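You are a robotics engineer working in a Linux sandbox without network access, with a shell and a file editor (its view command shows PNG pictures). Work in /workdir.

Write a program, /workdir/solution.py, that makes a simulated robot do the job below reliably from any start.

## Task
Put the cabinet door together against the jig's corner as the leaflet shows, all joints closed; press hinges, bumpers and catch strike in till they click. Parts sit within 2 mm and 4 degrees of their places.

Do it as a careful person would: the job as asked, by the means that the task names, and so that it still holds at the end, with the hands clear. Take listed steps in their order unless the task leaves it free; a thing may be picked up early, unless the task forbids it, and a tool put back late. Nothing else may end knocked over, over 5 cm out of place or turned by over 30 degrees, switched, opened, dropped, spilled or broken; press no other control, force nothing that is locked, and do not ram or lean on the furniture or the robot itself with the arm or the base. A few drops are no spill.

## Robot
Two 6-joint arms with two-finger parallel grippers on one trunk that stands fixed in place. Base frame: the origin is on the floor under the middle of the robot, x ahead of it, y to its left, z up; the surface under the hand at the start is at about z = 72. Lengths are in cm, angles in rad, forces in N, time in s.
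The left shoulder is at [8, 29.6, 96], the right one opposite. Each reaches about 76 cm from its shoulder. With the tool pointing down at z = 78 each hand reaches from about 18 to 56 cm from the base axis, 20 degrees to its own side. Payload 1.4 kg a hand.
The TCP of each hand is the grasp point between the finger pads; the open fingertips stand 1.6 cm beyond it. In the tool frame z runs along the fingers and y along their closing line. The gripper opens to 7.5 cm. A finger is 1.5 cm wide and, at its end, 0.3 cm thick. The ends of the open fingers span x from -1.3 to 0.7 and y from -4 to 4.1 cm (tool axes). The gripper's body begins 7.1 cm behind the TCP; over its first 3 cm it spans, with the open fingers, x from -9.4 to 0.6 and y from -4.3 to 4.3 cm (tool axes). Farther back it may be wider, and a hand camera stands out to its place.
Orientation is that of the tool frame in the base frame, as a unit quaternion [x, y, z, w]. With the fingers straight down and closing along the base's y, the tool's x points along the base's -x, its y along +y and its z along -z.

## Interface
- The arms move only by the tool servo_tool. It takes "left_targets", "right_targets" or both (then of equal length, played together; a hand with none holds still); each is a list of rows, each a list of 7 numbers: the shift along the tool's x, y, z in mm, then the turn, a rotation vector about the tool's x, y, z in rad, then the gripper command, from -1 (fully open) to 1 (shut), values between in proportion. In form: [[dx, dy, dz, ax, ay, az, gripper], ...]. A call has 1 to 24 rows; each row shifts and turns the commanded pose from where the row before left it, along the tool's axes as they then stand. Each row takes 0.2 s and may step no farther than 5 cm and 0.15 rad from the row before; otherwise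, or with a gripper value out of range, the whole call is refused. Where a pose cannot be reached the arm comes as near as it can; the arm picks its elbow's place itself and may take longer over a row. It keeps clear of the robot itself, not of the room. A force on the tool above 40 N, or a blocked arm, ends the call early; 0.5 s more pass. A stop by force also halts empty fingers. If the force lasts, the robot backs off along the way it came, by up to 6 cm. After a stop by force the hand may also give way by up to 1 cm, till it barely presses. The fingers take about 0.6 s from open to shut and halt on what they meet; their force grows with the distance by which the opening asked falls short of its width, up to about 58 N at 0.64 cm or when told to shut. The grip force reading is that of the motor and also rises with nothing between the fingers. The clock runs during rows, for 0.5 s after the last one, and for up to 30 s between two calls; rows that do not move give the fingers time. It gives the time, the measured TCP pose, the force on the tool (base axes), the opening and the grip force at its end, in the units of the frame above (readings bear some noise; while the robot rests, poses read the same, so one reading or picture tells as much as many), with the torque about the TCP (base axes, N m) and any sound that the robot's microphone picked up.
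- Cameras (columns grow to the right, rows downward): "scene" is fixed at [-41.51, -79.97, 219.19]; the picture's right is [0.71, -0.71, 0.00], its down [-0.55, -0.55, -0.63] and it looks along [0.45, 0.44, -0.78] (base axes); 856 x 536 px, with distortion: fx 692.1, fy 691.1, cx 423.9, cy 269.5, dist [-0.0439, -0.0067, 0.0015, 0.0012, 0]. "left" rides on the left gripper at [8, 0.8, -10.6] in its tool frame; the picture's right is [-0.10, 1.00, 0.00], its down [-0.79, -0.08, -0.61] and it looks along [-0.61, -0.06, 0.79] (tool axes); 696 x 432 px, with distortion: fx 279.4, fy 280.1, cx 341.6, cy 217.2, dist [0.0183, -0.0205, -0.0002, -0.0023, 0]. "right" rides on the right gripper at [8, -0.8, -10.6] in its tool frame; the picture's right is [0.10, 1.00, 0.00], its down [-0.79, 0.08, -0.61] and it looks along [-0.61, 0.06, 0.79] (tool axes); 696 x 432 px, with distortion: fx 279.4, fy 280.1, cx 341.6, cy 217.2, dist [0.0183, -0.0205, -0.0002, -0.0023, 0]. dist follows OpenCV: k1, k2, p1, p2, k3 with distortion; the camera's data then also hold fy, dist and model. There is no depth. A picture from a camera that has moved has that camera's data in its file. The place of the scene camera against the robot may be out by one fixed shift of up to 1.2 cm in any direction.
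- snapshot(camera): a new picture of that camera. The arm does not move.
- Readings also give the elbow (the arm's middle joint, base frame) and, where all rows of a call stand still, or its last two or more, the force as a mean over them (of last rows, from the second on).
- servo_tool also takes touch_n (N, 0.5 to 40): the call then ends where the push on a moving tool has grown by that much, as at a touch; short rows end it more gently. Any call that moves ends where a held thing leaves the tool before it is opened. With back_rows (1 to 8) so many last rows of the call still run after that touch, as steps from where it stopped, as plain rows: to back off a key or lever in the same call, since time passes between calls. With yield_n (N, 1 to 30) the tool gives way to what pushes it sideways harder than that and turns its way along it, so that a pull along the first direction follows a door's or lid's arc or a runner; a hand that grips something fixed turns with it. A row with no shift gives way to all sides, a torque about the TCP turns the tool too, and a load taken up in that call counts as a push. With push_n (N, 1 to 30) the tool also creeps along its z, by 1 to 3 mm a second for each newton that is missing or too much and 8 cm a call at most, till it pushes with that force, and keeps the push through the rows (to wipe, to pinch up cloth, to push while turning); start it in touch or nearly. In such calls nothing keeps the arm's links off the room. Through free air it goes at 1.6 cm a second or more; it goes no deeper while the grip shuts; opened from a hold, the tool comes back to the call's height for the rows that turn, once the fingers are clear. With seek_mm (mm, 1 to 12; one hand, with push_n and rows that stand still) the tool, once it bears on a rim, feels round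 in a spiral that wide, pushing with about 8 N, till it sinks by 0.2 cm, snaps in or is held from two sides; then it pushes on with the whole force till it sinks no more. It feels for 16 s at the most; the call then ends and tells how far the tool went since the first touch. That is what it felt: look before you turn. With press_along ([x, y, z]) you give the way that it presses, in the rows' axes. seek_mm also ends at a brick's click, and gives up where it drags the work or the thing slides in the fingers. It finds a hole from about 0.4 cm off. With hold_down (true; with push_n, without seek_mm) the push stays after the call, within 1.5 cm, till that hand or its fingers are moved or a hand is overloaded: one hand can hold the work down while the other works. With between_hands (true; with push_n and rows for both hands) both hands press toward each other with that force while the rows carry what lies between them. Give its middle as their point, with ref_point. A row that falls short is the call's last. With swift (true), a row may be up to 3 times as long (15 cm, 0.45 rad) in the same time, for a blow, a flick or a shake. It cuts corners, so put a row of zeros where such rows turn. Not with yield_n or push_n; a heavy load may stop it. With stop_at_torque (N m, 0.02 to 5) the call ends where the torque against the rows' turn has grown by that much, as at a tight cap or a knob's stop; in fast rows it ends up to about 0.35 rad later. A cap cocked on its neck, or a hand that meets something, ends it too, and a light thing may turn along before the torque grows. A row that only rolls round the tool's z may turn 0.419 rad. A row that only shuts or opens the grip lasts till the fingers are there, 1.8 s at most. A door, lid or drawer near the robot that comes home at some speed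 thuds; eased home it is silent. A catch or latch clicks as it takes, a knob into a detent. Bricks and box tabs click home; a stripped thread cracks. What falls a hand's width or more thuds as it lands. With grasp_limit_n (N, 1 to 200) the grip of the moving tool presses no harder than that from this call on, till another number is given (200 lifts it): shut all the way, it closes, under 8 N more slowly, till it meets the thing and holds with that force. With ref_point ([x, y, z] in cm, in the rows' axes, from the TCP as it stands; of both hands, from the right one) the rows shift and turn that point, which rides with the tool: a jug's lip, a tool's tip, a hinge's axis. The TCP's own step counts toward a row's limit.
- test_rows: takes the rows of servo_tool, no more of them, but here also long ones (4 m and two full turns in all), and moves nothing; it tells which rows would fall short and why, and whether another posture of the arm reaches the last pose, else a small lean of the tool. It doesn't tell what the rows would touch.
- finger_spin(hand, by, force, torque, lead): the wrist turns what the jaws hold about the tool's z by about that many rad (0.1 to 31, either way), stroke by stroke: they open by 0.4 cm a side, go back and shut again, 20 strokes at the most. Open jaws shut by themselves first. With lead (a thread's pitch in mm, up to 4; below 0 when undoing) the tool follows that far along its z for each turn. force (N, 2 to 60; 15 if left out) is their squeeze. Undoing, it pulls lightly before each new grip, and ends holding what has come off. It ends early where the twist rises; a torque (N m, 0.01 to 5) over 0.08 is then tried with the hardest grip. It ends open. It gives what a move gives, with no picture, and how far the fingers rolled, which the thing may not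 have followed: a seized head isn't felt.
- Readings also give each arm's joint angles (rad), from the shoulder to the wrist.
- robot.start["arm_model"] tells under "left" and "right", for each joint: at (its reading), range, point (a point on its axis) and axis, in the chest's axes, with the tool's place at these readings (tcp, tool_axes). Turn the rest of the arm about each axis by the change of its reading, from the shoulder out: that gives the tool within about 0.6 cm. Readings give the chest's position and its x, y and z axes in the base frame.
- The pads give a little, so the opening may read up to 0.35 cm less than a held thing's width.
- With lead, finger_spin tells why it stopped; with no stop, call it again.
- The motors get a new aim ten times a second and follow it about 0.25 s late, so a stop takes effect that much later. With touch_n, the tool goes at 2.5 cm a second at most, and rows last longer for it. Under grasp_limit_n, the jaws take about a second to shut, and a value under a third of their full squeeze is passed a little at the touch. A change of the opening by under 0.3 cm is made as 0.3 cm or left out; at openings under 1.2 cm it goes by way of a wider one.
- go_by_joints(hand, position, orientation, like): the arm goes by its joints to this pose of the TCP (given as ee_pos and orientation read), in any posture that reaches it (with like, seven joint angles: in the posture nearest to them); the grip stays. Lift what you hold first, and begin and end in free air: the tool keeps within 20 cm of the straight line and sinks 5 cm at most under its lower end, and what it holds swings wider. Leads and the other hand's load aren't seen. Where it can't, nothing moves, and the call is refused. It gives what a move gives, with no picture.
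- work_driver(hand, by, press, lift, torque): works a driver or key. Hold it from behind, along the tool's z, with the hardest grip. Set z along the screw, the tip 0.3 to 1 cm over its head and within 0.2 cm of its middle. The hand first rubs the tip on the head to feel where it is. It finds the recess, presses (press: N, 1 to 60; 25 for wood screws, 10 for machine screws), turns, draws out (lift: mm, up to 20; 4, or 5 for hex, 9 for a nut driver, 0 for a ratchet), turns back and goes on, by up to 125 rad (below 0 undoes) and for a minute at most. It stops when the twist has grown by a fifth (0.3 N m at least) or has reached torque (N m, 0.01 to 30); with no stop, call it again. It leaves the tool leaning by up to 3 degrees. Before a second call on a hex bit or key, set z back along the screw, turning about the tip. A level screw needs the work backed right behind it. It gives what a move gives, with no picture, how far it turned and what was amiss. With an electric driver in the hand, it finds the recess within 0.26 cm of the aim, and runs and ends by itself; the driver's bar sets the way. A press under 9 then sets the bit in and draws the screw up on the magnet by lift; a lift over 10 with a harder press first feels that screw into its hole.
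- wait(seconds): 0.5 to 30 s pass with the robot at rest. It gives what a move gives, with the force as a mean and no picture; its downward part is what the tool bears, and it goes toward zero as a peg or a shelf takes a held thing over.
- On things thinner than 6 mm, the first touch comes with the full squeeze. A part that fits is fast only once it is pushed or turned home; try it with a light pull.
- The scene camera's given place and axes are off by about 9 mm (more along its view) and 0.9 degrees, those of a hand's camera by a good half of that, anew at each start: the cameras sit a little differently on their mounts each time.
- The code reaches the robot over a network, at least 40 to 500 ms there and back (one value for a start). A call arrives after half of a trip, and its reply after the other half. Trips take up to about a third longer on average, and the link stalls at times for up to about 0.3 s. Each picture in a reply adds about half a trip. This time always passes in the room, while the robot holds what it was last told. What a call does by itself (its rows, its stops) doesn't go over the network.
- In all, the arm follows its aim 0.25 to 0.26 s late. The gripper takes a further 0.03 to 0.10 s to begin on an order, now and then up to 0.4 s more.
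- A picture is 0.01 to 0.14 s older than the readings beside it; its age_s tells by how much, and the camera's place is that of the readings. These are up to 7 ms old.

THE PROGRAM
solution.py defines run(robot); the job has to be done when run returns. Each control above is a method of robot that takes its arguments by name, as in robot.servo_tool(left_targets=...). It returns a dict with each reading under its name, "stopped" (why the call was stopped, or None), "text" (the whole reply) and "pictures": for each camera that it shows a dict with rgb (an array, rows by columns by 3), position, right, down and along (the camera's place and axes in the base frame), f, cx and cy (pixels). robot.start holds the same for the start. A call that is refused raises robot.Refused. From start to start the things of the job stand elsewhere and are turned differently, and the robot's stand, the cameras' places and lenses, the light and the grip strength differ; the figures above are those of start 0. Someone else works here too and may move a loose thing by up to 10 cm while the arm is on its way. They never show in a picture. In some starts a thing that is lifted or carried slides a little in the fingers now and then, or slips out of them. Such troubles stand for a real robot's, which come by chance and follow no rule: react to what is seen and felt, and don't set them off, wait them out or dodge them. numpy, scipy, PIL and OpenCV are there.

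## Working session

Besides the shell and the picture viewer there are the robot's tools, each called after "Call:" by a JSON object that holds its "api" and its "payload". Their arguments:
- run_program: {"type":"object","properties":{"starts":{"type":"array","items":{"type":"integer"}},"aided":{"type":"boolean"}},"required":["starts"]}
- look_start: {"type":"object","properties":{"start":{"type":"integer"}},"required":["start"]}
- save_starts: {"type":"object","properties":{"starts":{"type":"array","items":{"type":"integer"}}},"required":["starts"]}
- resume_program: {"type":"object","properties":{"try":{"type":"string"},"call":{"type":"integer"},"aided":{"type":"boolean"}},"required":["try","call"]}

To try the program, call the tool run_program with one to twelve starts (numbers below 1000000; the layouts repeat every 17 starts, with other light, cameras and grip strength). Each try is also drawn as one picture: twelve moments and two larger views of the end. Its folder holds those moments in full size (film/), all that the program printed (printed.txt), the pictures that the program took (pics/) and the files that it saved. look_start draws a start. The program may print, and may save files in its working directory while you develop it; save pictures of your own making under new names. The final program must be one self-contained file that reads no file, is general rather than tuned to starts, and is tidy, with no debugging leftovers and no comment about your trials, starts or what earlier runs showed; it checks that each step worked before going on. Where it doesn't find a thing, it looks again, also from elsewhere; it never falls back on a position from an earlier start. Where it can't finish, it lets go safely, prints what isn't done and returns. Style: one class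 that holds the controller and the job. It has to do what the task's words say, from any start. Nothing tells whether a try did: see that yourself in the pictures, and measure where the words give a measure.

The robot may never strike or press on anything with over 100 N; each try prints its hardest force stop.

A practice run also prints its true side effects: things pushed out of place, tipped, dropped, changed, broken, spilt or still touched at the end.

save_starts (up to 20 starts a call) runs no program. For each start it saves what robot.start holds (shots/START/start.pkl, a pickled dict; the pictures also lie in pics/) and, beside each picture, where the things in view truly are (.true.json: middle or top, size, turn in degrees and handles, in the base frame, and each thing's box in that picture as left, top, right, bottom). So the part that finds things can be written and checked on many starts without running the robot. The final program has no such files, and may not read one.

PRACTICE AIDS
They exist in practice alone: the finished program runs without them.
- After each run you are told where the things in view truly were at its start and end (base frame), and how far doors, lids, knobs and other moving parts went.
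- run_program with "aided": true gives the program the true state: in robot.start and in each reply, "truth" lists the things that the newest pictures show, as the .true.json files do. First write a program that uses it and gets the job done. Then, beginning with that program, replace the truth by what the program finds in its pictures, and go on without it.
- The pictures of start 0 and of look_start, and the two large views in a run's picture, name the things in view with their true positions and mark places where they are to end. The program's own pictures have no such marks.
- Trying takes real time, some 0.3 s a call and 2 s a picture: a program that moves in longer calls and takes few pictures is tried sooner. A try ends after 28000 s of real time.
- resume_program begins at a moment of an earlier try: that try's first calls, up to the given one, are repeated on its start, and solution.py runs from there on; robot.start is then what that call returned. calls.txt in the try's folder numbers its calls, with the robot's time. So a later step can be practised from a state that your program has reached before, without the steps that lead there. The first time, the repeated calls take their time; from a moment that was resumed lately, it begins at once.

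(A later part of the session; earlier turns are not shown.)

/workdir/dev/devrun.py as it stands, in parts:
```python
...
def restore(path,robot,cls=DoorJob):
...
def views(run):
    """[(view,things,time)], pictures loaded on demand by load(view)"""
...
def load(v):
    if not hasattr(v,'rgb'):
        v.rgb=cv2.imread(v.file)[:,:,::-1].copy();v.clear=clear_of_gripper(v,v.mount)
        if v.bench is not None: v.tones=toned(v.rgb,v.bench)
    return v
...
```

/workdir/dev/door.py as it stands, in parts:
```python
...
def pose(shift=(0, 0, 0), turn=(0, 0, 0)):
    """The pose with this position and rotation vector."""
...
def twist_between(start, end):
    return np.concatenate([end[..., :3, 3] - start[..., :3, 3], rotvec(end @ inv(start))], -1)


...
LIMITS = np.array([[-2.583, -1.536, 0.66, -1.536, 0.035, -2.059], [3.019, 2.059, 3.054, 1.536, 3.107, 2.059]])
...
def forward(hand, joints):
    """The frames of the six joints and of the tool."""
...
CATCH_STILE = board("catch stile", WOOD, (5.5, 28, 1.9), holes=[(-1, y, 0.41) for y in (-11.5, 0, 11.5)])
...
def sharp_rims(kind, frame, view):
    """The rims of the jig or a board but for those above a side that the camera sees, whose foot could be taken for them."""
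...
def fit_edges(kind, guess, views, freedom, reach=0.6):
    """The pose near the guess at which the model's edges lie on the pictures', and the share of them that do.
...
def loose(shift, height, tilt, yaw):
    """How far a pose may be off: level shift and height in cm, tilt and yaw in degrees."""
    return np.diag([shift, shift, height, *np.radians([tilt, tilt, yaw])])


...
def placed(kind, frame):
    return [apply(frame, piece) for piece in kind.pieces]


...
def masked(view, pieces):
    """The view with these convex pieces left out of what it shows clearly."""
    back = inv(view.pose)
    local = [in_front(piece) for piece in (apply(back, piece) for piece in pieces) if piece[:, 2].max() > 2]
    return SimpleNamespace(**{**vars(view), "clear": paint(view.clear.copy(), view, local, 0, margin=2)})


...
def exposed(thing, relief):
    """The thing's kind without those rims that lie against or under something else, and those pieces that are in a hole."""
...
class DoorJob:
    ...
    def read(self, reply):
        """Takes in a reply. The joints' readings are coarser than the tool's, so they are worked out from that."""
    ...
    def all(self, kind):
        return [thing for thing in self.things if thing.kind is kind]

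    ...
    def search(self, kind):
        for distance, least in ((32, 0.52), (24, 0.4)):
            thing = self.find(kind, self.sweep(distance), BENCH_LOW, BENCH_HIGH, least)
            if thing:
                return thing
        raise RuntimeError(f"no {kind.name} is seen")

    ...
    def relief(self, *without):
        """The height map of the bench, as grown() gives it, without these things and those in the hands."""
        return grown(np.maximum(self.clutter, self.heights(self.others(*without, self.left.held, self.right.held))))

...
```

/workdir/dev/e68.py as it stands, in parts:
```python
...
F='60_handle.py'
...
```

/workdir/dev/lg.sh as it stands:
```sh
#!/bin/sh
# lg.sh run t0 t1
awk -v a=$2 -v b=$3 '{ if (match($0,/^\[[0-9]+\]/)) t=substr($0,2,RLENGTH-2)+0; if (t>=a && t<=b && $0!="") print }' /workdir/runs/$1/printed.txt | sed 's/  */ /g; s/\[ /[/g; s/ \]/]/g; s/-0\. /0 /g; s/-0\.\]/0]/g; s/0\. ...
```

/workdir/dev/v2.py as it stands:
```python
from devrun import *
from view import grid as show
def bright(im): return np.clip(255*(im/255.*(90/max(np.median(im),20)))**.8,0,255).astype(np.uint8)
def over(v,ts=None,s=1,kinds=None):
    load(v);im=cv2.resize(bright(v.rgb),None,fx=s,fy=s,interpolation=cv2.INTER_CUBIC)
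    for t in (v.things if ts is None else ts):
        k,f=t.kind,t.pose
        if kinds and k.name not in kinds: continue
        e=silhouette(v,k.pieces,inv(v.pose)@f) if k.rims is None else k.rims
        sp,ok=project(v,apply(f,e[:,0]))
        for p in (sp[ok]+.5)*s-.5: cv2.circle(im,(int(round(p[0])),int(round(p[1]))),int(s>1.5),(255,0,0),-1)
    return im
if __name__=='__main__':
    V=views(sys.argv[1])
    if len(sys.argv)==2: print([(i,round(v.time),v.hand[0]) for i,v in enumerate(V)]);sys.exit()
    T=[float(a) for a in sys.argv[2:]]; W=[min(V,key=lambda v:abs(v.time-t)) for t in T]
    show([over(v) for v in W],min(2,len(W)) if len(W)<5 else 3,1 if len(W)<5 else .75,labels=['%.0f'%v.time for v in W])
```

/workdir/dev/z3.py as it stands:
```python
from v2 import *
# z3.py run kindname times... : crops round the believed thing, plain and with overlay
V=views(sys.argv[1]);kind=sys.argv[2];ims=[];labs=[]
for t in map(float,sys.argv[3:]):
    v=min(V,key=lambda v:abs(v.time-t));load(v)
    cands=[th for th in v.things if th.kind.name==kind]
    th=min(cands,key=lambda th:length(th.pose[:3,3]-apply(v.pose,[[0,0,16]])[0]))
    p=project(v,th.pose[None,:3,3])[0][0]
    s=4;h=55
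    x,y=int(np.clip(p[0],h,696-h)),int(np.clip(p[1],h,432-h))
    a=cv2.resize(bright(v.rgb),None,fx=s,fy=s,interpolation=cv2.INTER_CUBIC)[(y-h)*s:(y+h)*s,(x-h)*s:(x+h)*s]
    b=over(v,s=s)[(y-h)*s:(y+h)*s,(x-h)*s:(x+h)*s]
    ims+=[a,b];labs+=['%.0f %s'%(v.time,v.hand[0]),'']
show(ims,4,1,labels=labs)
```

View /workdir/v/a.png

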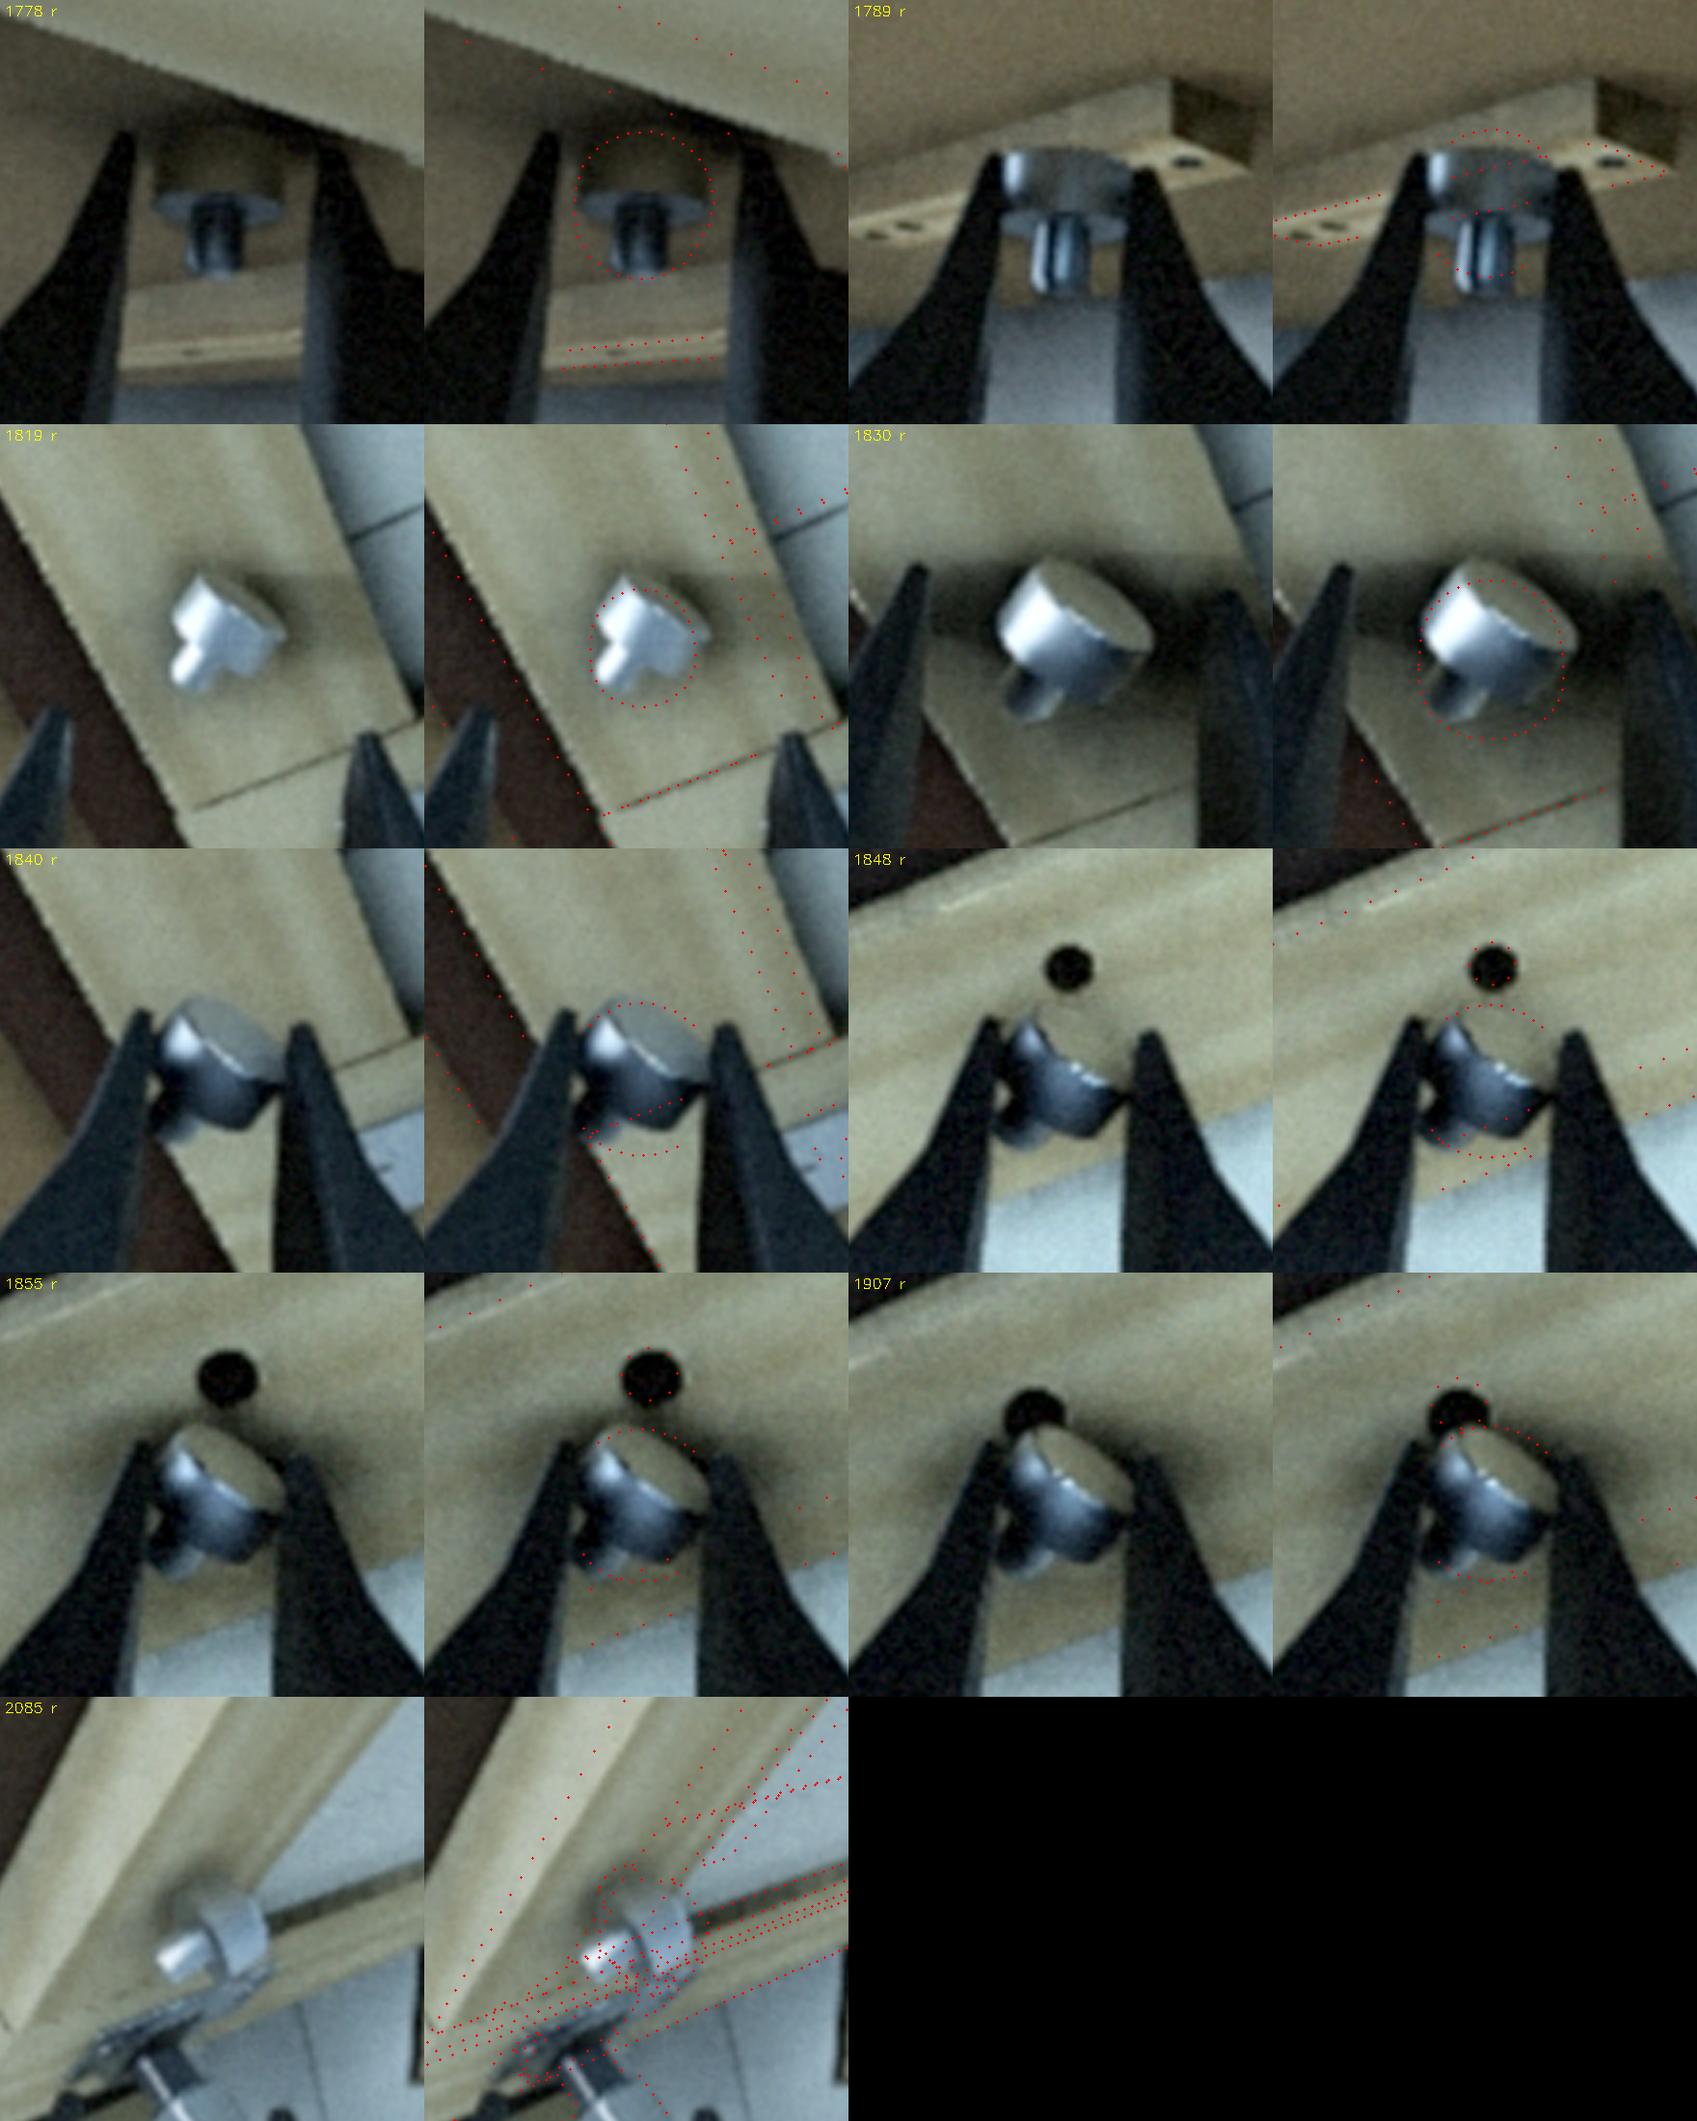

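```bash
cd /workdir/dev; sh lg.sh 047_start149 1015 1052 200; sh lg.sh 047_start149 1215 1246 200;  sh lg.sh 047_start149 1880 2075 200; echo; sh lg.sh 047_start145 580 690 200 | grep -v STOPPED | cut -c1-190
```

```text
[1031] fit hinge 1.01 0.92 [0.15 -0.11 -0.04 -0.01 -0.01 0.] [-1.23 -40.75 1.3]
[1050] FAILED RuntimeError("the fingers don't get round the hinge")
[1224] fit hinge 0.96 0.84 [0.04 -0.36 -0.05 0 0.03 -0.03] [15.7 -53.45 1.23]
[1244] FAILED RuntimeError("the fingers don't get round the hinge")
[1897] ground 0.8976877949569148
[1898] fit bumper 0.36 0.29 [-0.18 0.1 0 0 0 -0.18] [8.47 -42.8 1.13]
[1916] FAILED RuntimeError("the fingers don't get round the bumper")
[1927] again bumper 0.57 [8.36 -42.86 0.87]
[1927] find bumper 0.68 [9.04 -42.5 0.13] [-0.06 1. 0.]
[1927] find bumper 0.49 [14.57 -32.59 0.09] [-1. 0.02 0.]
[1927] find bumper 0.45 [19.74 -32.31 0.1] [-0.94 0.33 0.]
[1927] find bumper 0.37 [19.22 -33.59 7.32] [-0.99 0.13 0.]
[1927] plan bumper r 37.4 = 9.0+0.1+1.1+27.3 stage [-6.5 -43.9 0.1] 0.0 z [0.25 0.14 -0.96] [0 -0.13 -0.99] cam 0.1 0.1 w 1.4 0.6 
[1935] fit bumper 0.51 0.68 [0.26 -0.05 0 0 0 0.16] [9.3 -42.55 0.13]
[1958] ground 0.15908685777532258
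[1959] fit bumper 0.45 0.51 [-0.04 0.04 -0.01 0 0 0.01] [9.26 -42.51 0.29]
[1971] closed 0.0 [-0.36 -0.06 -0.3 0 0.01 0]
[1973] FAILED RuntimeError('the fingers missed the bumper')
[1985] again bumper 0.0 [9.23 -42.52 0.3]
[1985] find bumper 0.75 [13.26 -38.18 0.14] [-0.77 0.64 0.]
[1985] find bumper 0.05 [6.13 -49.33 1.52] [-0.27 0.96 0.]
[1985] find bumper 0 [20.8 -33.06 0.11] [-0.44 0.9 0.]
[1985] find bumper 0 [20.8 -32.61 7.3] [0.92 -0.39 0.]
[1985] plan bumper r 41.0 = 10.2+2.2+1.4+27.3 stage [-6.5 -43.9 0.1] 0.0 z [0.45 -0.06 -0.89] [0 0.38 -0.92] cam -0.4 -0.4 w 1.4 0.6 
[1993] fit bumper 0.49 0.39 [-0.12 0.06 0 0 0 0] [13.13 -38.12 0.14]
[2012] ground -0.012861073468833695
[2013] fit bumper 0.41 0.32 [-0.01 0 0 0 0 -0.01] [13.12 -38.13 0.12]
[2031] FAILED RuntimeError("the fingers don't get round the bumper")
[2043] again bumper 0.26 [13.14 -38.2 0.13]
[2043] find bumper 0.73 [13.11 -38.76 0.] [-0.89 0.45 0.]
[2043] find bumper 0.59 [3.51 -32.08 0.09] [-0.75 -0.67 0.]
[2043] find bumper 0.3 [8.21 -44.55 0.11] [0.38 -0.93 0.]
[2043] find bumper 0 [21.21 -32.87 0.1] [-0.49 0.87 0.]
[2043] plan bumper r 43.9 = 13.1+2.2+1.4+27.3 stage [-6.5 -43.9 0.1] 0.0 z [0.45 0.04 -0.89] [0 0.38 -0.92] cam -0.4 -0.4 w 1.4 0.6 
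[2055] fit bumper 0.57 0.49 [-0.16 0.04 0 0 0 0.02] [12.95 -38.72 0.1]

[584] fit plank 0.95 0.95 [-0.03 0.05 0 0 0 0.] [-17.35 -35.92 0.65]
[588] slid 0.47>0.94 [-0.02 0 0 0 0 0.]
[588] fit plank 0.94 0.47 [-0.09 0.01 0 0 0 0] [-17.43 -35.91 0.65]
 [602.0] TEXT right hand out of reach, approached as far as the arm can: row 1 (row 1: the arm would meet the robot's body; short by 0.4 cm and 0.0 rad)
 [603.9] TEXT right hand out of reach, approached as far as the arm can: row 1 (row 1: the arm would meet the robot's body; short by 1.9 cm and 0.017 rad)
 [605.8] TEXT right hand out of reach, approached as far as the arm can: row 1 (row 1: the arm would meet the robot's body; short by 2.5 cm and 0.017 rad)
 [607.8] TEXT right hand out of reach, approached as far as the arm can: row 1 (row 1: the arm would meet the robot's body; short by 2.3 cm and 0.017 rad)
 [609.8] TEXT right hand out of reach, approached as far as the arm can: row 1 (row 1: the arm would meet the robot's body; short by 2.5 cm and 0.017 rad)
 [611.7] TEXT right hand out of reach, approached as far as the arm can: row 1 (row 1: the arm would meet the robot's body; short by 2.4 cm and 0.017 rad)
[613] FAILED RuntimeError("the fingers don't get round the plank")
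 [613.7] TEXT right hand out of reach, approached as far as the arm can: row 1 (row 1: the arm would meet the robot's body; short by 1.4 cm and 0.017 rad)
 [615.6] TEXT right hand out of reach, approached as far as the arm can: row 1 (row 1: the arm would meet the robot's body; short by 0.7 cm and 0.017 rad)
[627] fit plank 0.77 0.77 [0.22 -0.09 0 0 0 0.] [-17.21 -36. 0.65]
[627] plan plank r 8.0 = 2.1+4.2+1.6+0.0 GOAL [-13. -16.6 0.9] 1.0 z [-0.01 0 -1.] [0 0 -1.] cam 0.0 -0.0 w 4.4 1.1 
[636] fit plank 0.96 0.96 [-0.18 0.07 0 0 0 0] [-17.39 -35.93 0.65]
[640] fit plank 0.94 0.94 [-0.07 0.07 0 0 0 0.] [-17.46 -35.86 0.65]
 [652.0] TEXT right hand out of reach, approached as far as the arm can: row 3 (row 3: the arm would meet the robot's body; short by 0.4 cm and 0.0 rad)
 [653.9] TEXT right hand out of reach, approached as far as the arm can: row 1 (row 1: the arm would meet the robot's body; short by 1.5 cm and 0.017 rad)
 [655.8] TEXT right hand out of reach, approached as far as the arm can: row 1 (row 1: the arm would meet the robot's body; short by 2.1 cm and 0.017 rad)
 [657.8] TEXT right hand out of reach, approached as far as the arm can: row 1 (row 1: the arm would meet the robot's body; short by 2.3 cm and 0.017 rad)
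 [659.8] TEXT right hand out of reach, approached as far as the arm can: row 1 (row 1: the arm would meet the robot's body; short by 2.3 cm and 0.017 rad)
 [661.7] TEXT right hand out of reach, approached as far as the arm can: row 1 (row 1: the arm would meet the robot's body; short by 2.5 cm and 0.017 rad)
 [663.6] TEXT right hand out of reach, approached as far as the arm can: row 1 (row 1: the arm would meet the robot's body; short by 2.5 cm and 0.017 rad)
[665] FAILED RuntimeError("the fingers don't get round the plank")
 [665.6] TEXT right hand out of reach, approached as far as the arm can: row 1 (row 1: the arm would meet the robot's body; short by 1.3 cm and 0.017 rad)
 [667.5] TEXT right hand out of reach, approached as far as the arm can: row 1 (row 1: the arm would meet the robot's body; short by 0.6 cm and 0.0 rad)
[679] fit plank 0.75 0.75 [0.26 -0.14 0 0 0 0.] [-17.2 -36. 0.65]
[679] plan plank l 8.8 = 1.6+6.1+1.1+0.0 GOAL [-13. -16.6 0.9] 1.0 z [-0.01 0 -1.] [0 0 -1.] cam 0.0 -0.0 w 4.4 1.9 
```

```bash
cd /workdir/dev; python3 - <<'E'
import glob,re
out={'bumper':[], 'catch strike':[]}
for f in sorted(glob.glob('/workdir/runs/04[5-7]_*/printed.txt')):
    L=[l for l in open(f).read().split('\n') if 'restless' not in l]
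    for a,b in zip(L,L[1:]):
        m=re.search(r'plan (bumper|catch strike) [lr] ',a); n=re.search(r'\[(\d+)\]\s+fit (bumper|catch strike) (\S+) (\S+)',b)
        if m and n: out[m.group(1)].append((float(n.group(3)),f.split('/')[-2][-6:]+'@'+n.group(1)))
for k,v in out.items():
    v.sort(); print(k,len(v),[x for x in v if x[0]<.66],[x[0] for x in v if x[0]>=.66])
E
grep -n "def off_body" -A14 src/10_robot.py; grep -h "put \[" ../runs/047_*/printed.txt | wc -l; for s in 140 141 142 143 144 145 146 147 148 149; do awk '/CHECKPOINT b4/{f=1} /CHECKPOINT b5/{f=0} f&&/ put \[/{print; g=2; next} g&&/fit plank/{print; g=0}' ../runs/047_start$s/printed.txt | head -2 | sed 's/  */ /g' | tr '\n' ' '; echo; done
```

```text
bumper 75 [(0.0, 'art125@1972'), (0.0, 'art141@1517'), (0.34, 'art149@1874'), (0.49, 'art149@1993'), (0.51, 'art149@1935'), (0.57, 'art141@1848'), (0.57, 'art149@2055'), (0.61, 'art132@1520'), (0.61, 'art142@2444'), (0.61, 'art149@1691'), (0.64, 'art125@2036')] [0.67, 0.69, 0.69, 0.69, 0.69, 0.7, 0.71, 0.71, 0.73, 0.73, 0.74, 0.74, 0.75, 0.75, 0.76, 0.76, 0.76, 0.76, 0.76, 0.76, 0.77, 0.77, 0.77, 0.78, 0.78, 0.78, 0.79, 0.81, 0.81, 0.82, 0.82, 0.83, 0.83, 0.83, 0.83, 0.85, 0.86, 0.87, 0.87, 0.87, 0.87, 0.89, 0.9, 0.91, 0.92, 0.93, 0.94, 0.94, 0.94, 0.95, 0.97, 0.97, 0.98, 1.0, 1.01, 1.01, 1.03, 1.05, 1.05, 1.05, 1.06, 1.07, 1.1, 1.19]
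catch strike 37 [(0.48, 'art142@1764'), (0.49, 'art145@1544'), (0.5, 'art139@2047'), (0.54, 'art142@1819'), (0.56, 'art121@2374'), (0.57, 'art139@1812'), (0.61, 'art121@1819'), (0.65, 'art121@2040'), (0.65, 'tart77@1596')] [0.7, 0.72, 0.72, 0.73, 0.73, 0.79, 0.8, 0.87, 0.87, 0.9, 0.92, 0.92, 0.93, 0.96, 0.97, 0.97, 1.01, 1.02, 1.03, 1.04, 1.07, 1.08, 1.08, 1.09, 1.16, 1.18, 1.19, 1.25]
130:def off_body(points):
131-    """How far points in the robot's frame are from its platform, the arms' feet and the mast."""
132-    x, y, z = np.moveaxis(points, -1, 0)
133-    above = np.minimum(z - 85, np.minimum(np.hypot(x - 6, np.abs(y) - 30) - 7, np.hypot(x, y) - 9))
134-    return np.maximum(np.maximum(x - 16.8, np.abs(y) - 44.5), above)
135-
136-
137-def eased(count):
138-    parts = np.linspace(0, 1, count + 1)
139-    return 0.4 * parts + 0.6 * parts ** 2 * (3 - 2 * parts)
140-
141-
142-def between(arm, start, end, parts):
143-    """Poses between two, as the joints turn evenly; where the tool turns little, it keeps to the straight line."""
144-    parts = parts[:, None]
136
[1104] put [ 0.12 0.01 0.59 0. -0.01 0. ] [1111] fit plank 0.79 0.79 [-0.34 0.44 0. 0. 0. -0.01] [-16.53 -16.6 0.92] 
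[729] put [ 0.06 -0.07 -0.21 -0. -0. -0. ] [735] fit plank 0.88 0.88 [0.07 0.18 0. 0. 0. 0.01] [-16.05 -16.84 0.92] 
[885] put [-0.14 -0.09 -0.18 -0. 0.01 -0. ] [892] fit plank 0.93 0.93 [ 0.13 -0.17 0. 0. 0. 0. ] [-16.19 -17.16 0.92] 
[632] put [ 0.05 -0.1 0.28 -0.01 -0. 0. ] [639] fit plank 0.92 0.92 [ 0. -0.17 0. 0. 0. -0.01] [-16.11 -17.2 0.92] 
[750] put [-0.1 0.09 -0.07 0. -0. 0. ] [757] fit plank 0.91 0.91 [-0.1 0.09 0. 0. 0. 0. ] [-16.4 -16.71 0.92] 
[845] put [ 0.06 0.02 -0.18 0. -0. -0. ] [852] fit plank 0.9 0.9 [ 0.1 -0.09 0. 0. 0. -0. ] [-16. -16.91 0.92] 
[706] put [ 0.12 0.13 0.09 0.01 -0.01 0. ] [712] fit plank 0.91 0.91 [-0.1 0.17 0. 0. 0. 0. ] [-16.08 -16.54 0.92] 
[809] put [ 0.04 -0.04 0.05 -0. 0. 0. ] [831] fit plank 0.91 0.91 [ 0.27 -0.06 0. 0. 0. -0.01] [-16.17 -27.9 0.3 ] 
[837] put [ 0.08 0.02 -0.04 0. -0. -0. ] [844] fit plank 0.92 0.92 [0.08 0.03 0. 0. 0. 0. ] [-16.07 -16.91 0.92] 
[683] put [ 0. 0.03 -0.12 0.01 -0. -0. ] [689] fit plank 0.91 0.91 [ 0.11 -0.12 0. 0. 0. -0. ] [-16.1 -17.02 0.92] 
```

```bash
cd /workdir/dev; sh lg.sh 047_start145 560 584 220 | grep plan; python3 - <<'E'
from devrun import *
V=views('047_start145')
for t in (588,640):
    v=min(V,key=lambda v:abs(v.time-t)); print(v.time,v.hand,v.joints); F=forward(v.hand,v.joints); print(F[:,:3,3]); print(F[-1])
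print(LIMITS)
E
grep -h "robot's body" ../runs/04*/printed.txt | wc -l; grep -l "robot's body" ../runs/04*/printed.txt; python3 z3.py 047_start149 "bumper" 1874 1898 1935 1959 1993 2013
```

```text
[575] fit plank 0.85 0.85 [-0.07 0.08 0 0 0 0.02] [-7.36 -13.88 0.92]
[575] SEATED plank [-0.11 0.12 0 0 0 0.76]
[575] SEATED plank [-0.11 0.12 0 0 0 0.76]
[577] plan plank r 4.9 = 1.1+1.8+2.0+0.0 GOAL [-13. -16.6 0.9] 1.0 z [0.25 0 -0.97] [0 0.26 -0.97] cam -0.3 -0.3 w 4.4 1.9 
[577] plan plank r 8.0 = 2.1+4.2+1.6+0.0 GOAL [-13. -16.6 0.9] 1.0 z [-0.01 0 -1.] [0 0 -1.] cam 0.0 -0.0 w 4.4 1.1 
[577] plan plank r 8.0 = 2.1+4.2+1.6+0.0 GOAL [-13. -16.6 0.9] 1.0 z [-0.01 0 -1.] [0 0 -1.] cam 0.0 -0.0 w 4.4 1.1 
[584] fit plank 0.95 0.95 [-0.03 0.05 0 0 0 0.] [-17.35 -35.92 0.65]
588.2 right [0.77 0.45 2.06 0.61 1.55 0.83]
[[  6.   -30.    96.  ]
 [  7.44 -28.61  96.  ]
 [ 15.67 -20.67 119.79]
 [ 29.61  -7.22 103.64]
 [ 29.73  -7.11  96.24]
 [ 29.73  -7.11  96.24]
 [ 25.37  -6.36  79.62]]
[[-1.    0.06  0.   25.37]
 [ 0.06  1.    0.03 -6.36]
 [-0.    0.03 -1.   79.62]
 [ 0.   -0.    0.    1.  ]]
639.6 right [0.77 0.45 2.07 0.6  1.56 0.82]
[[  6.   -30.    96.  ]
 [  7.44 -28.61  96.  ]
 [ 15.65 -20.64 119.79]
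 [ 29.43  -7.27 103.44]
 [ 29.57  -7.14  96.04]
 [ 29.57  -7.14  96.04]
 [ 25.35  -6.46  79.38]]
[[-1.    0.05  0.01 25.35]
 [ 0.05  1.    0.03 -6.46]
 [-0.01  0.03 -1.   79.38]
 [ 0.   -0.    0.    1.  ]]
[[-2.58 -1.54  0.66 -1.54  0.04 -2.06]
 [ 3.02  2.06  3.05  1.54  3.11  2.06]]
39
../runs/041_start77/printed.txt
../runs/045_start125/printed.txt
../runs/047_start145/printed.txt
../runs/047_start149/printed.txt
```

View /workdir/v/a.png

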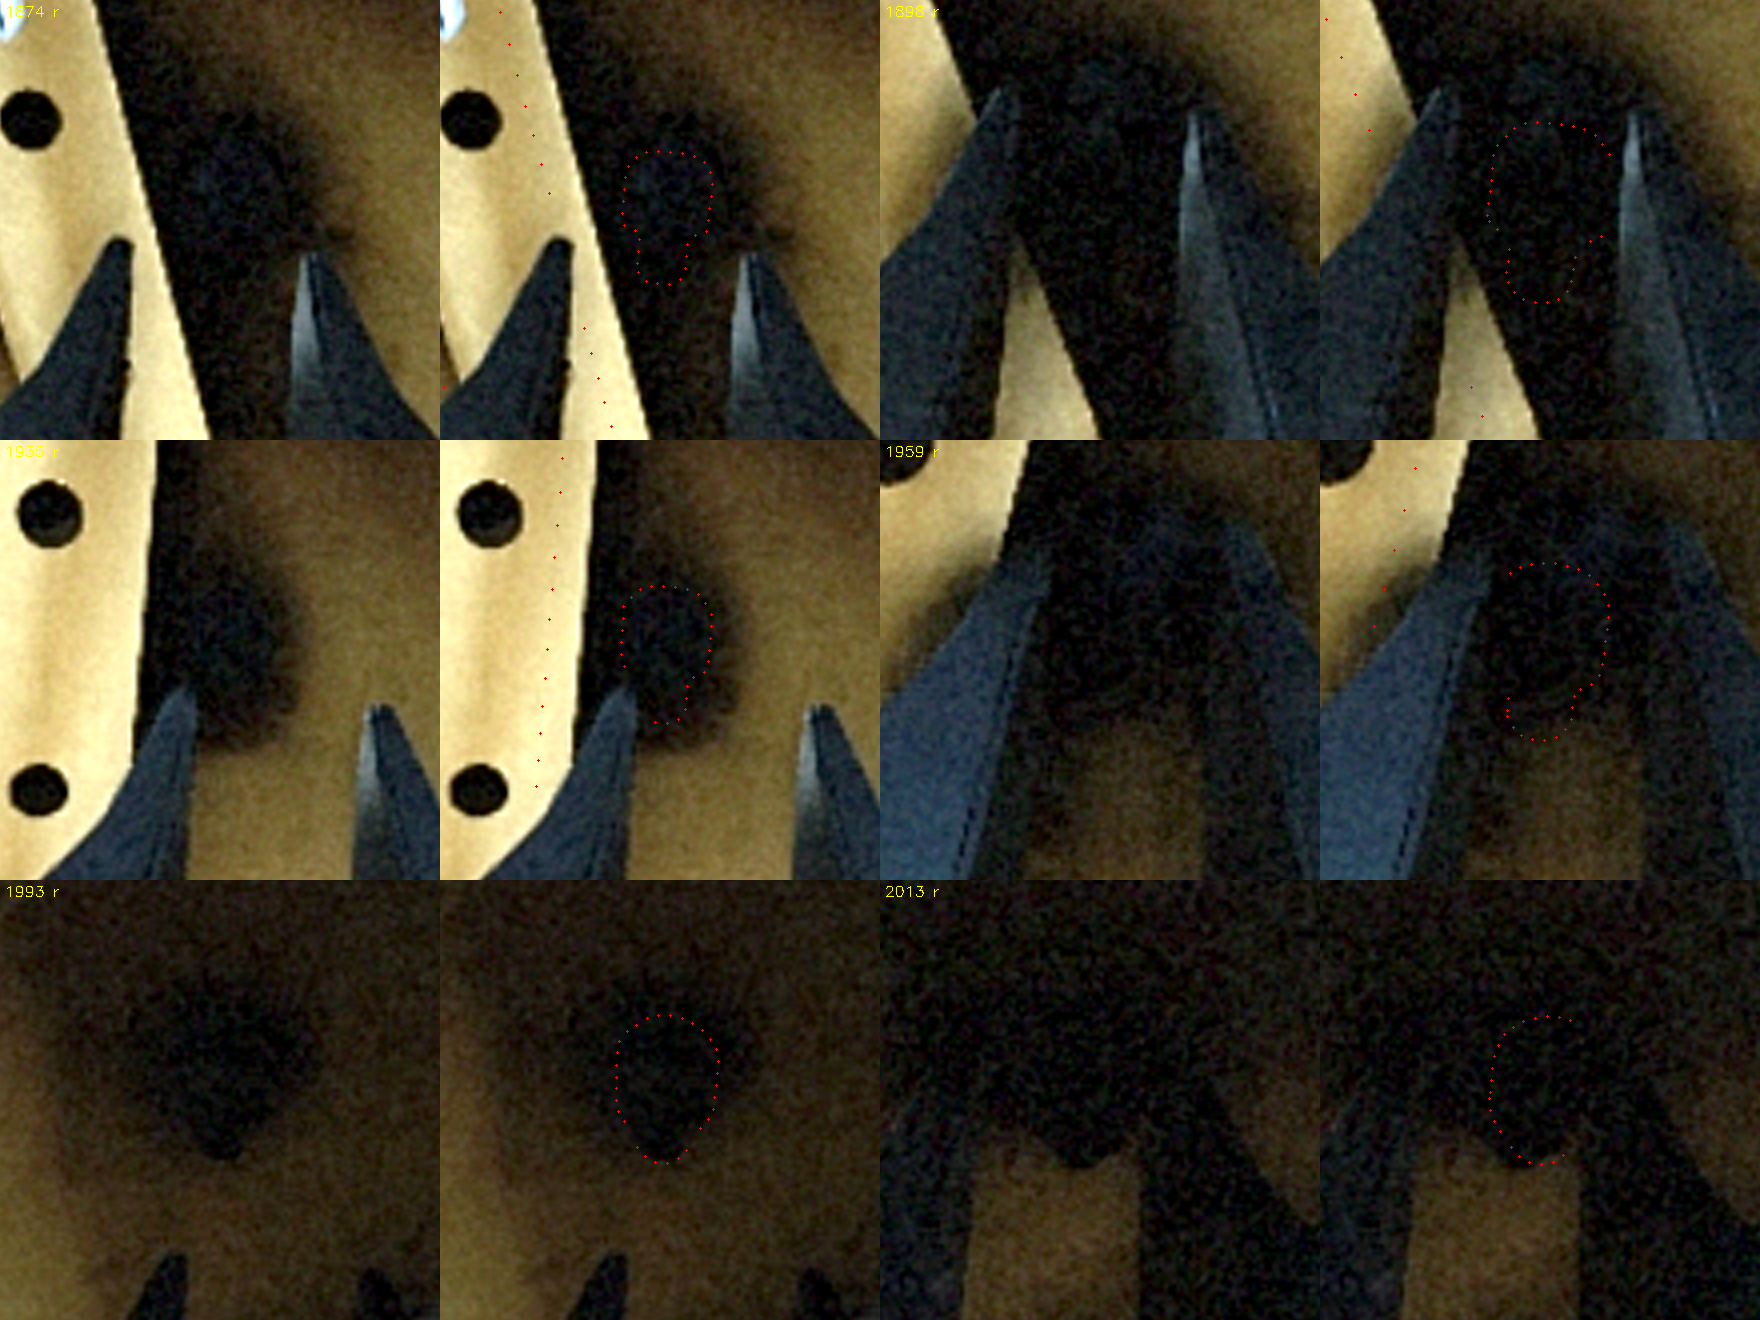

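```bash
cd /workdir/dev; cat > pr1.py <<'E'
from devrun import *
import re
for run in sorted(os.path.basename(f) for f in glob.glob('/workdir/runs/04[57]_*')):
    L=[l for l in open(f'/workdir/runs/{run}/printed.txt').read().split('\n') if 'restless' not in l and 'consensus' not in l]
    V=None
    for i,l in enumerate(L):
        if 'fingertips' in l and 'fit catch stile' in L[i+1] and re.search('fit (bumper|catch strike)',L[i+2]) and ' press 6' in L[i+3]+L[i+4]:
            t=int(re.match(r'\[(\d+)\]',L[i+1]).group(1))
            V=V or views(run); v=load(min(V,key=lambda v:abs(v.time-t)))
            j=restore(f'/workdir/runs/{run}/ck_h2.pkl',None); j.things=v.things; j.note=lambda*a:0
            st=j.all(CATCH_STILE)[0]; kind=exposed(st,j.relief(st))
            hw=[p for o in j.things if o.kind.rims is None for p in placed(o.kind,o.pose)]
            vv=masked(v,hw)
            f0,s0=fit_edges(kind,st.pose,[vv],loose(.6,.4,0,2),.8)
            kind.rims=sharp_rims(kind,st.pose,v)
            f1,s1=fit_edges(kind,st.pose,[vv],loose(.6,.4,0,2),.8)
            p=[x for x in L[i+3:i+5] if ' press 6' in x][0]; pz=np.array(re.search(r'press 6 \[(.*?)\]',p).group(1).split(),float)
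            k=i+3;n=0
            while 'press' in L[k] or 'TEXT' in L[k] or 'jab' in L[k] or 'STOPPED' in L[k]:
                if 'snap' in L[k]: break
                n+='press' in L[k] or 'jab' in L[k];k+=1
            a,b=twist_between(st.pose,f0)[:3],twist_between(st.pose,f1)[:3]
            print(run[-3:],t,L[i+2].split('fit ')[1][:6],v.hand[0],'cam',(v.pose[:2,3]-[-21.25,0]).round(0),'all %.2f'%s0,a,'sharp %.2f'%s1,b,'felt z %.2f'%(a[2]+pz[2]-.3),'drift',pz[:2],'snap' if 'snap' in L[k] else 'NO',n)
            del v.rgb,v.tones
E
timeout 500 python3 pr1.py
```

```text
121 2876 catch  l cam [ 3. -3.] all 0.90 [-0.01 -0.12 -0.09] sharp 0.90 [-0.01 -0.12 -0.09] felt z -0.28 drift [0.03 0.04] snap 2
125 1717 catch  l cam [-2. -3.] all 0.93 [-0.06 -0.16 -0.08] sharp 0.93 [-0.06 -0.16 -0.08] felt z -0.23 drift [-0.03  0.11] snap 3
125 1937 bumper l cam [3. 8.] all 0.84 [ 0.04 -0.2  -0.16] sharp 0.83 [ 0.04  0.   -0.15] felt z -0.15 drift [-0.02 -0.03] snap 3
125 2111 bumper r cam [  3. -36.] all 0.86 [ 0.    0.23 -0.08] sharp 0.86 [ 0.    0.   -0.08] felt z -0.10 drift [-0.06 -0.1 ] snap 1
126 1532 catch  r cam [-8. -7.] all 0.87 [-0.11 -0.1   0.03] sharp 0.51 [-0.64  0.24  0.29] felt z -0.16 drift [-0.01  0.01] snap 3
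126 1705 bumper l cam [3. 6.] all 0.83 [-0.09 -0.36 -0.18] sharp 0.79 [-0.1   0.   -0.19] felt z -0.18 drift [ 0.11 -0.1 ] snap 1
126 1865 bumper r cam [  4. -36.] all 0.93 [ 0.01  0.3  -0.08] sharp 0.91 [ 0.01  0.   -0.08] felt z -0.02 drift [ 0.02 -0.03] snap 2
129 1520 catch  l cam [-2. -4.] all 0.94 [-0.03 -0.35 -0.08] sharp 0.94 [-0.03 -0.35 -0.08] felt z -0.26 drift [ 0.04 -0.04] snap 2
129 1728 bumper l cam [ -4. -12.] all 0.85 [ 0.01  0.23 -0.09] sharp 0.77 [-0.08  0.13  0.03] felt z -0.20 drift [-0.    0.08] snap 1
129 1876 bumper r cam [ -5. -34.] all 0.59 [ 0.16 -0.31  0.03] sharp 0.20 [0.14 0.   0.04] felt z 0.16 drift [0.24 0.28] snap 2
132 1330 catch  r cam [ -4. -23.] all 0.70 [0.13 0.01 0.09] sharp 0.27 [-0.12 -0.01 -0.02] felt z 0.04 drift [-0.03 -0.04] snap 4
132 1493 bumper l cam [-8. -9.] all 0.74 [-0.01  0.17 -0.1 ] sharp 0.33 [-0.12  0.11  0.  ] felt z -0.14 drift [-0.08  0.08] snap 1
132 1653 bumper r cam [  6. -34.] all 0.89 [ 0.2  -0.14  0.21] sharp 0.83 [0.16 0.13 0.1 ] felt z 0.11 drift [-0.06 -0.09] snap 3
134 1462 catch  l cam [ 0. -4.] all 0.95 [ 0.02 -0.18 -0.06] sharp 0.95 [ 0.02 -0.18 -0.06] felt z -0.17 drift [-0.14 -0.02] snap 2
134 1593 bumper l cam [ -4. -12.] all 0.86 [-0.05  0.1  -0.12] sharp 0.83 [-0.11  0.02 -0.02] felt z -0.12 drift [-0.06  0.05] snap 1
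134 1770 bumper r cam [ -1. -36.] all 0.61 [ 0.07 -0.08  0.06] sharp 0.65 [ 0.06 -0.15  0.08] felt z 0.14 drift [0.16 0.34] snap 2
t77 1664 catch  r cam [ -5. -24.] all 0.79 [-0.56  0.01  0.73] sharp 0.35 [-0.41 -0.03 -0.11] felt z -0.36 drift [-0.29 -0.63] NO 3
t77 1708 catch  r cam [ -5. -24.] all 0.60 [-0.43 -0.03  0.5 ] sharp 0.32 [-0.49  0.19  0.04] felt z -0.29 drift [-0.16 -0.26] NO 9
t77 1931 bumper l cam [ -6. -12.] all 0.77 [ 0.11  0.14 -0.01] sharp 0.73 [0.05 0.09 0.05] felt z -0.19 drift [-0.1  0. ] snap 2
t77 2154 bumper r cam [  3. -36.] all 0.92 [ 0.12  0.21 -0.11] sharp 0.91 [ 0.12 -0.   -0.12] felt z -0.18 drift [-0.06  0.02] snap 1
t77 2179 catch  r cam [  1. -25.] all 0.91 [ 0.07  0.24 -0.09] sharp 0.91 [ 0.07  0.24 -0.09] felt z -0.26 drift [-0.05  0.12] snap 3
141 1485 catch  r cam [ -2. -25.] all 0.87 [-0.06  0.3  -0.04] sharp 0.87 [-0.06  0.3  -0.04] felt z -0.16 drift [0.07 0.01] snap 2
141 1824 bumper l cam [ -4. -13.] all 0.84 [ 0.06  0.22 -0.06] sharp 0.72 [-0.    0.13  0.05] felt z -0.10 drift [-0.06  0.08] snap 1
141 1999 bumper r cam [ -2. -36.] all 0.67 [ 0.08 -0.07 -0.07] sharp 0.67 [ 0.08 -0.06 -0.08] felt z -0.10 drift [-0.03 -0.16] snap 1
142 2236 catch  r cam [  1. -25.] all 0.90 [-0.01  0.03  0.  ] sharp 0.90 [-0.01  0.03  0.  ] felt z -0.13 drift [-0.01  0.14] snap 2
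142 2408 bumper l cam [4. 8.] all 0.93 [ 0.07 -0.06 -0.09] sharp 0.92 [ 0.07  0.   -0.09] felt z -0.13 drift [-0.04  0.06] snap 3
142 2578 bumper r cam [  4. -36.] all 0.87 [0.02 0.06 0.05] sharp 0.85 [0.02 0.   0.05] felt z 0.04 drift [-0.02  0.04] snap 2
143 1615 catch  r cam [-7. -8.] all 0.45 [ 0.41 -1.65 -1.  ] sharp 0.44 [-0.52  0.21  0.21] felt z -1.17 drift [0.06 0.  ] snap 2
144 1431 catch  l cam [ -8. -21.] all 0.79 [-0.06  0.2  -0.06] sharp 0.64 [-0.08  0.2  -0.05] felt z -0.26 drift [-0.1   0.03] snap 3
144 1600 bumper l cam [-8. -9.] all 0.78 [-0.06 -0.02 -0.16] sharp 0.61 [-0.13 -0.07 -0.07] felt z -0.22 drift [-0.12 -0.02] snap 1
144 1718 bumper r cam [ -4. -36.] all 0.60 [ 0.09  0.06 -0.05] sharp 0.31 [0.05 0.   0.01] felt z 0.04 drift [0.12 0.14] snap 2
145 1609 catch  r cam [ -5. -24.] all 0.61 [-0.17 -0.03  0.21] sharp 0.26 [-0.27 -0.07 -0.1 ] felt z -0.23 drift [-0.1  -0.14] snap 4
145 1773 bumper l cam [ -7. -11.] all 0.77 [-0.14 -0.06  0.2 ] sharp 0.74 [0.   0.08 0.03] felt z -0.24 drift [-0.23 -0.01] NO 13
145 1841 bumper l cam [ -7. -11.] all 0.74 [-0.13 -0.08  0.18] sharp 0.75 [0.   0.05 0.02] felt z -0.26 drift [-0.42 -0.01] NO 18
145 2080 bumper r cam [  4. -36.] all 0.92 [-0.01  0.11 -0.1 ] sharp 0.91 [-0.01  0.   -0.1 ] felt z -0.14 drift [-0.05 -0.03] snap 1
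145 2113 bumper l cam [-4.  8.] all 0.82 [-0.4   0.07  0.4 ] sharp 0.60 [-0.17  0.   -0.04] felt z -0.53 drift [-1.3   0.16] NO 3
145 2155 bumper l cam [-4.  7.] all 0.81 [-0.35  0.09  0.38] sharp 0.60 [-0.13  0.   -0.03] felt z -0.55 drift [-1.35  0.23] NO 3
145 2454 catch  l cam [-1. -3.] all 0.93 [-0.08 -0.34 -0.12] sharp 0.93 [-0.08 -0.34 -0.12] felt z -0.42 drift [-0.06 -0.08] NO 18
145 2517 catch  l cam [-2. -3.] all 0.93 [-0.07 -0.31 -0.14] sharp 0.93 [-0.07 -0.31 -0.14] felt z -0.39 drift [-0.02 -0.02] NO 18
145 2588 bumper l cam [ -1. -15.] all 0.90 [-0.11 -0.22 -0.09] sharp 0.90 [-0.11 -0.22 -0.09] felt z -0.25 drift [ 0.01 -0.11] NO 18
145 2667 bumper l cam [ -1. -15.] all 0.90 [-0.13 -0.26 -0.07] sharp 0.90 [-0.13 -0.26 -0.07] felt z -0.26 drift [-0.02 -0.03] NO 18
146 1679 catch  l cam [-2. -3.] all 0.92 [-0.1  -0.12  0.02] sharp 0.92 [-0.1  -0.12  0.02] felt z -0.23 drift [-0.02  0.01] snap 2
146 1799 bumper l cam [ -3. -13.] all 0.90 [ 0.01  0.02 -0.06] sharp 0.84 [-0.   -0.03 -0.01] felt z -0.17 drift [ 0.11 -0.08] snap 2
146 1976 bumper r cam [ -5. -34.] all 0.64 [ 0.08 -0.25  0.02] sharp 0.30 [ 0.06 -0.    0.02] felt z 0.10 drift [0.06 0.03] snap 3
148 1662 catch  l cam [-4. -5.] all 0.70 [-0.1   0.39  0.19] sharp 0.87 [ 0.04  0.09 -0.05] felt z -0.34 drift [-0.29  0.23] NO 11
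148 1724 catch  l cam [-4. -5.] all 0.86 [ 0.05 -0.05 -0.15] sharp 0.88 [ 0.    0.08 -0.06] felt z -0.36 drift [-0.1  -0.11] snap 4
148 1924 bumper l cam [ -6. -10.] all 0.81 [-0.36 -0.03 -0.15] sharp 0.69 [-0.39 -0.04 -0.12] felt z -0.29 drift [-0.16 -0.11] snap 3
148 2054 bumper r cam [  6. -33.] all 0.91 [ 0.  -0.2  0.1] sharp 0.86 [-0.04 -0.    0.01] felt z -0.05 drift [-0.08 -0.11] snap 0
149 1569 catch  r cam [  6. -20.] all 0.93 [-0.09  0.06 -0.15] sharp 0.89 [-0.05 -0.02 -0.1 ] felt z -0.29 drift [0.13 0.07] snap 3
149 1760 bumper l cam [-8. -9.] all 0.67 [-0.27 -0.08  0.33] sharp 0.73 [-0.02  0.1   0.02] felt z -0.51 drift [-1.11  0.31] NO 8
149 1805 bumper l cam [-8. -9.] all 0.68 [-0.23 -0.1   0.26] sharp 0.72 [-0.04  0.05  0.01] felt z -0.21 drift [-0.41  0.15] NO 16
149 2216 bumper r cam [  5. -33.] all 0.94 [ 0.07 -0.   -0.18] sharp 0.91 [ 0.07 -0.05 -0.19] felt z -0.32 drift [-0.01  0.05] snap 0
149 2248 bumper l cam [-1.  7.] all 0.67 [-0.01 -0.25 -0.08] sharp 0.60 [-0.03 -0.01  0.  ] felt z -0.18 drift [0.08 0.13] snap 2
```

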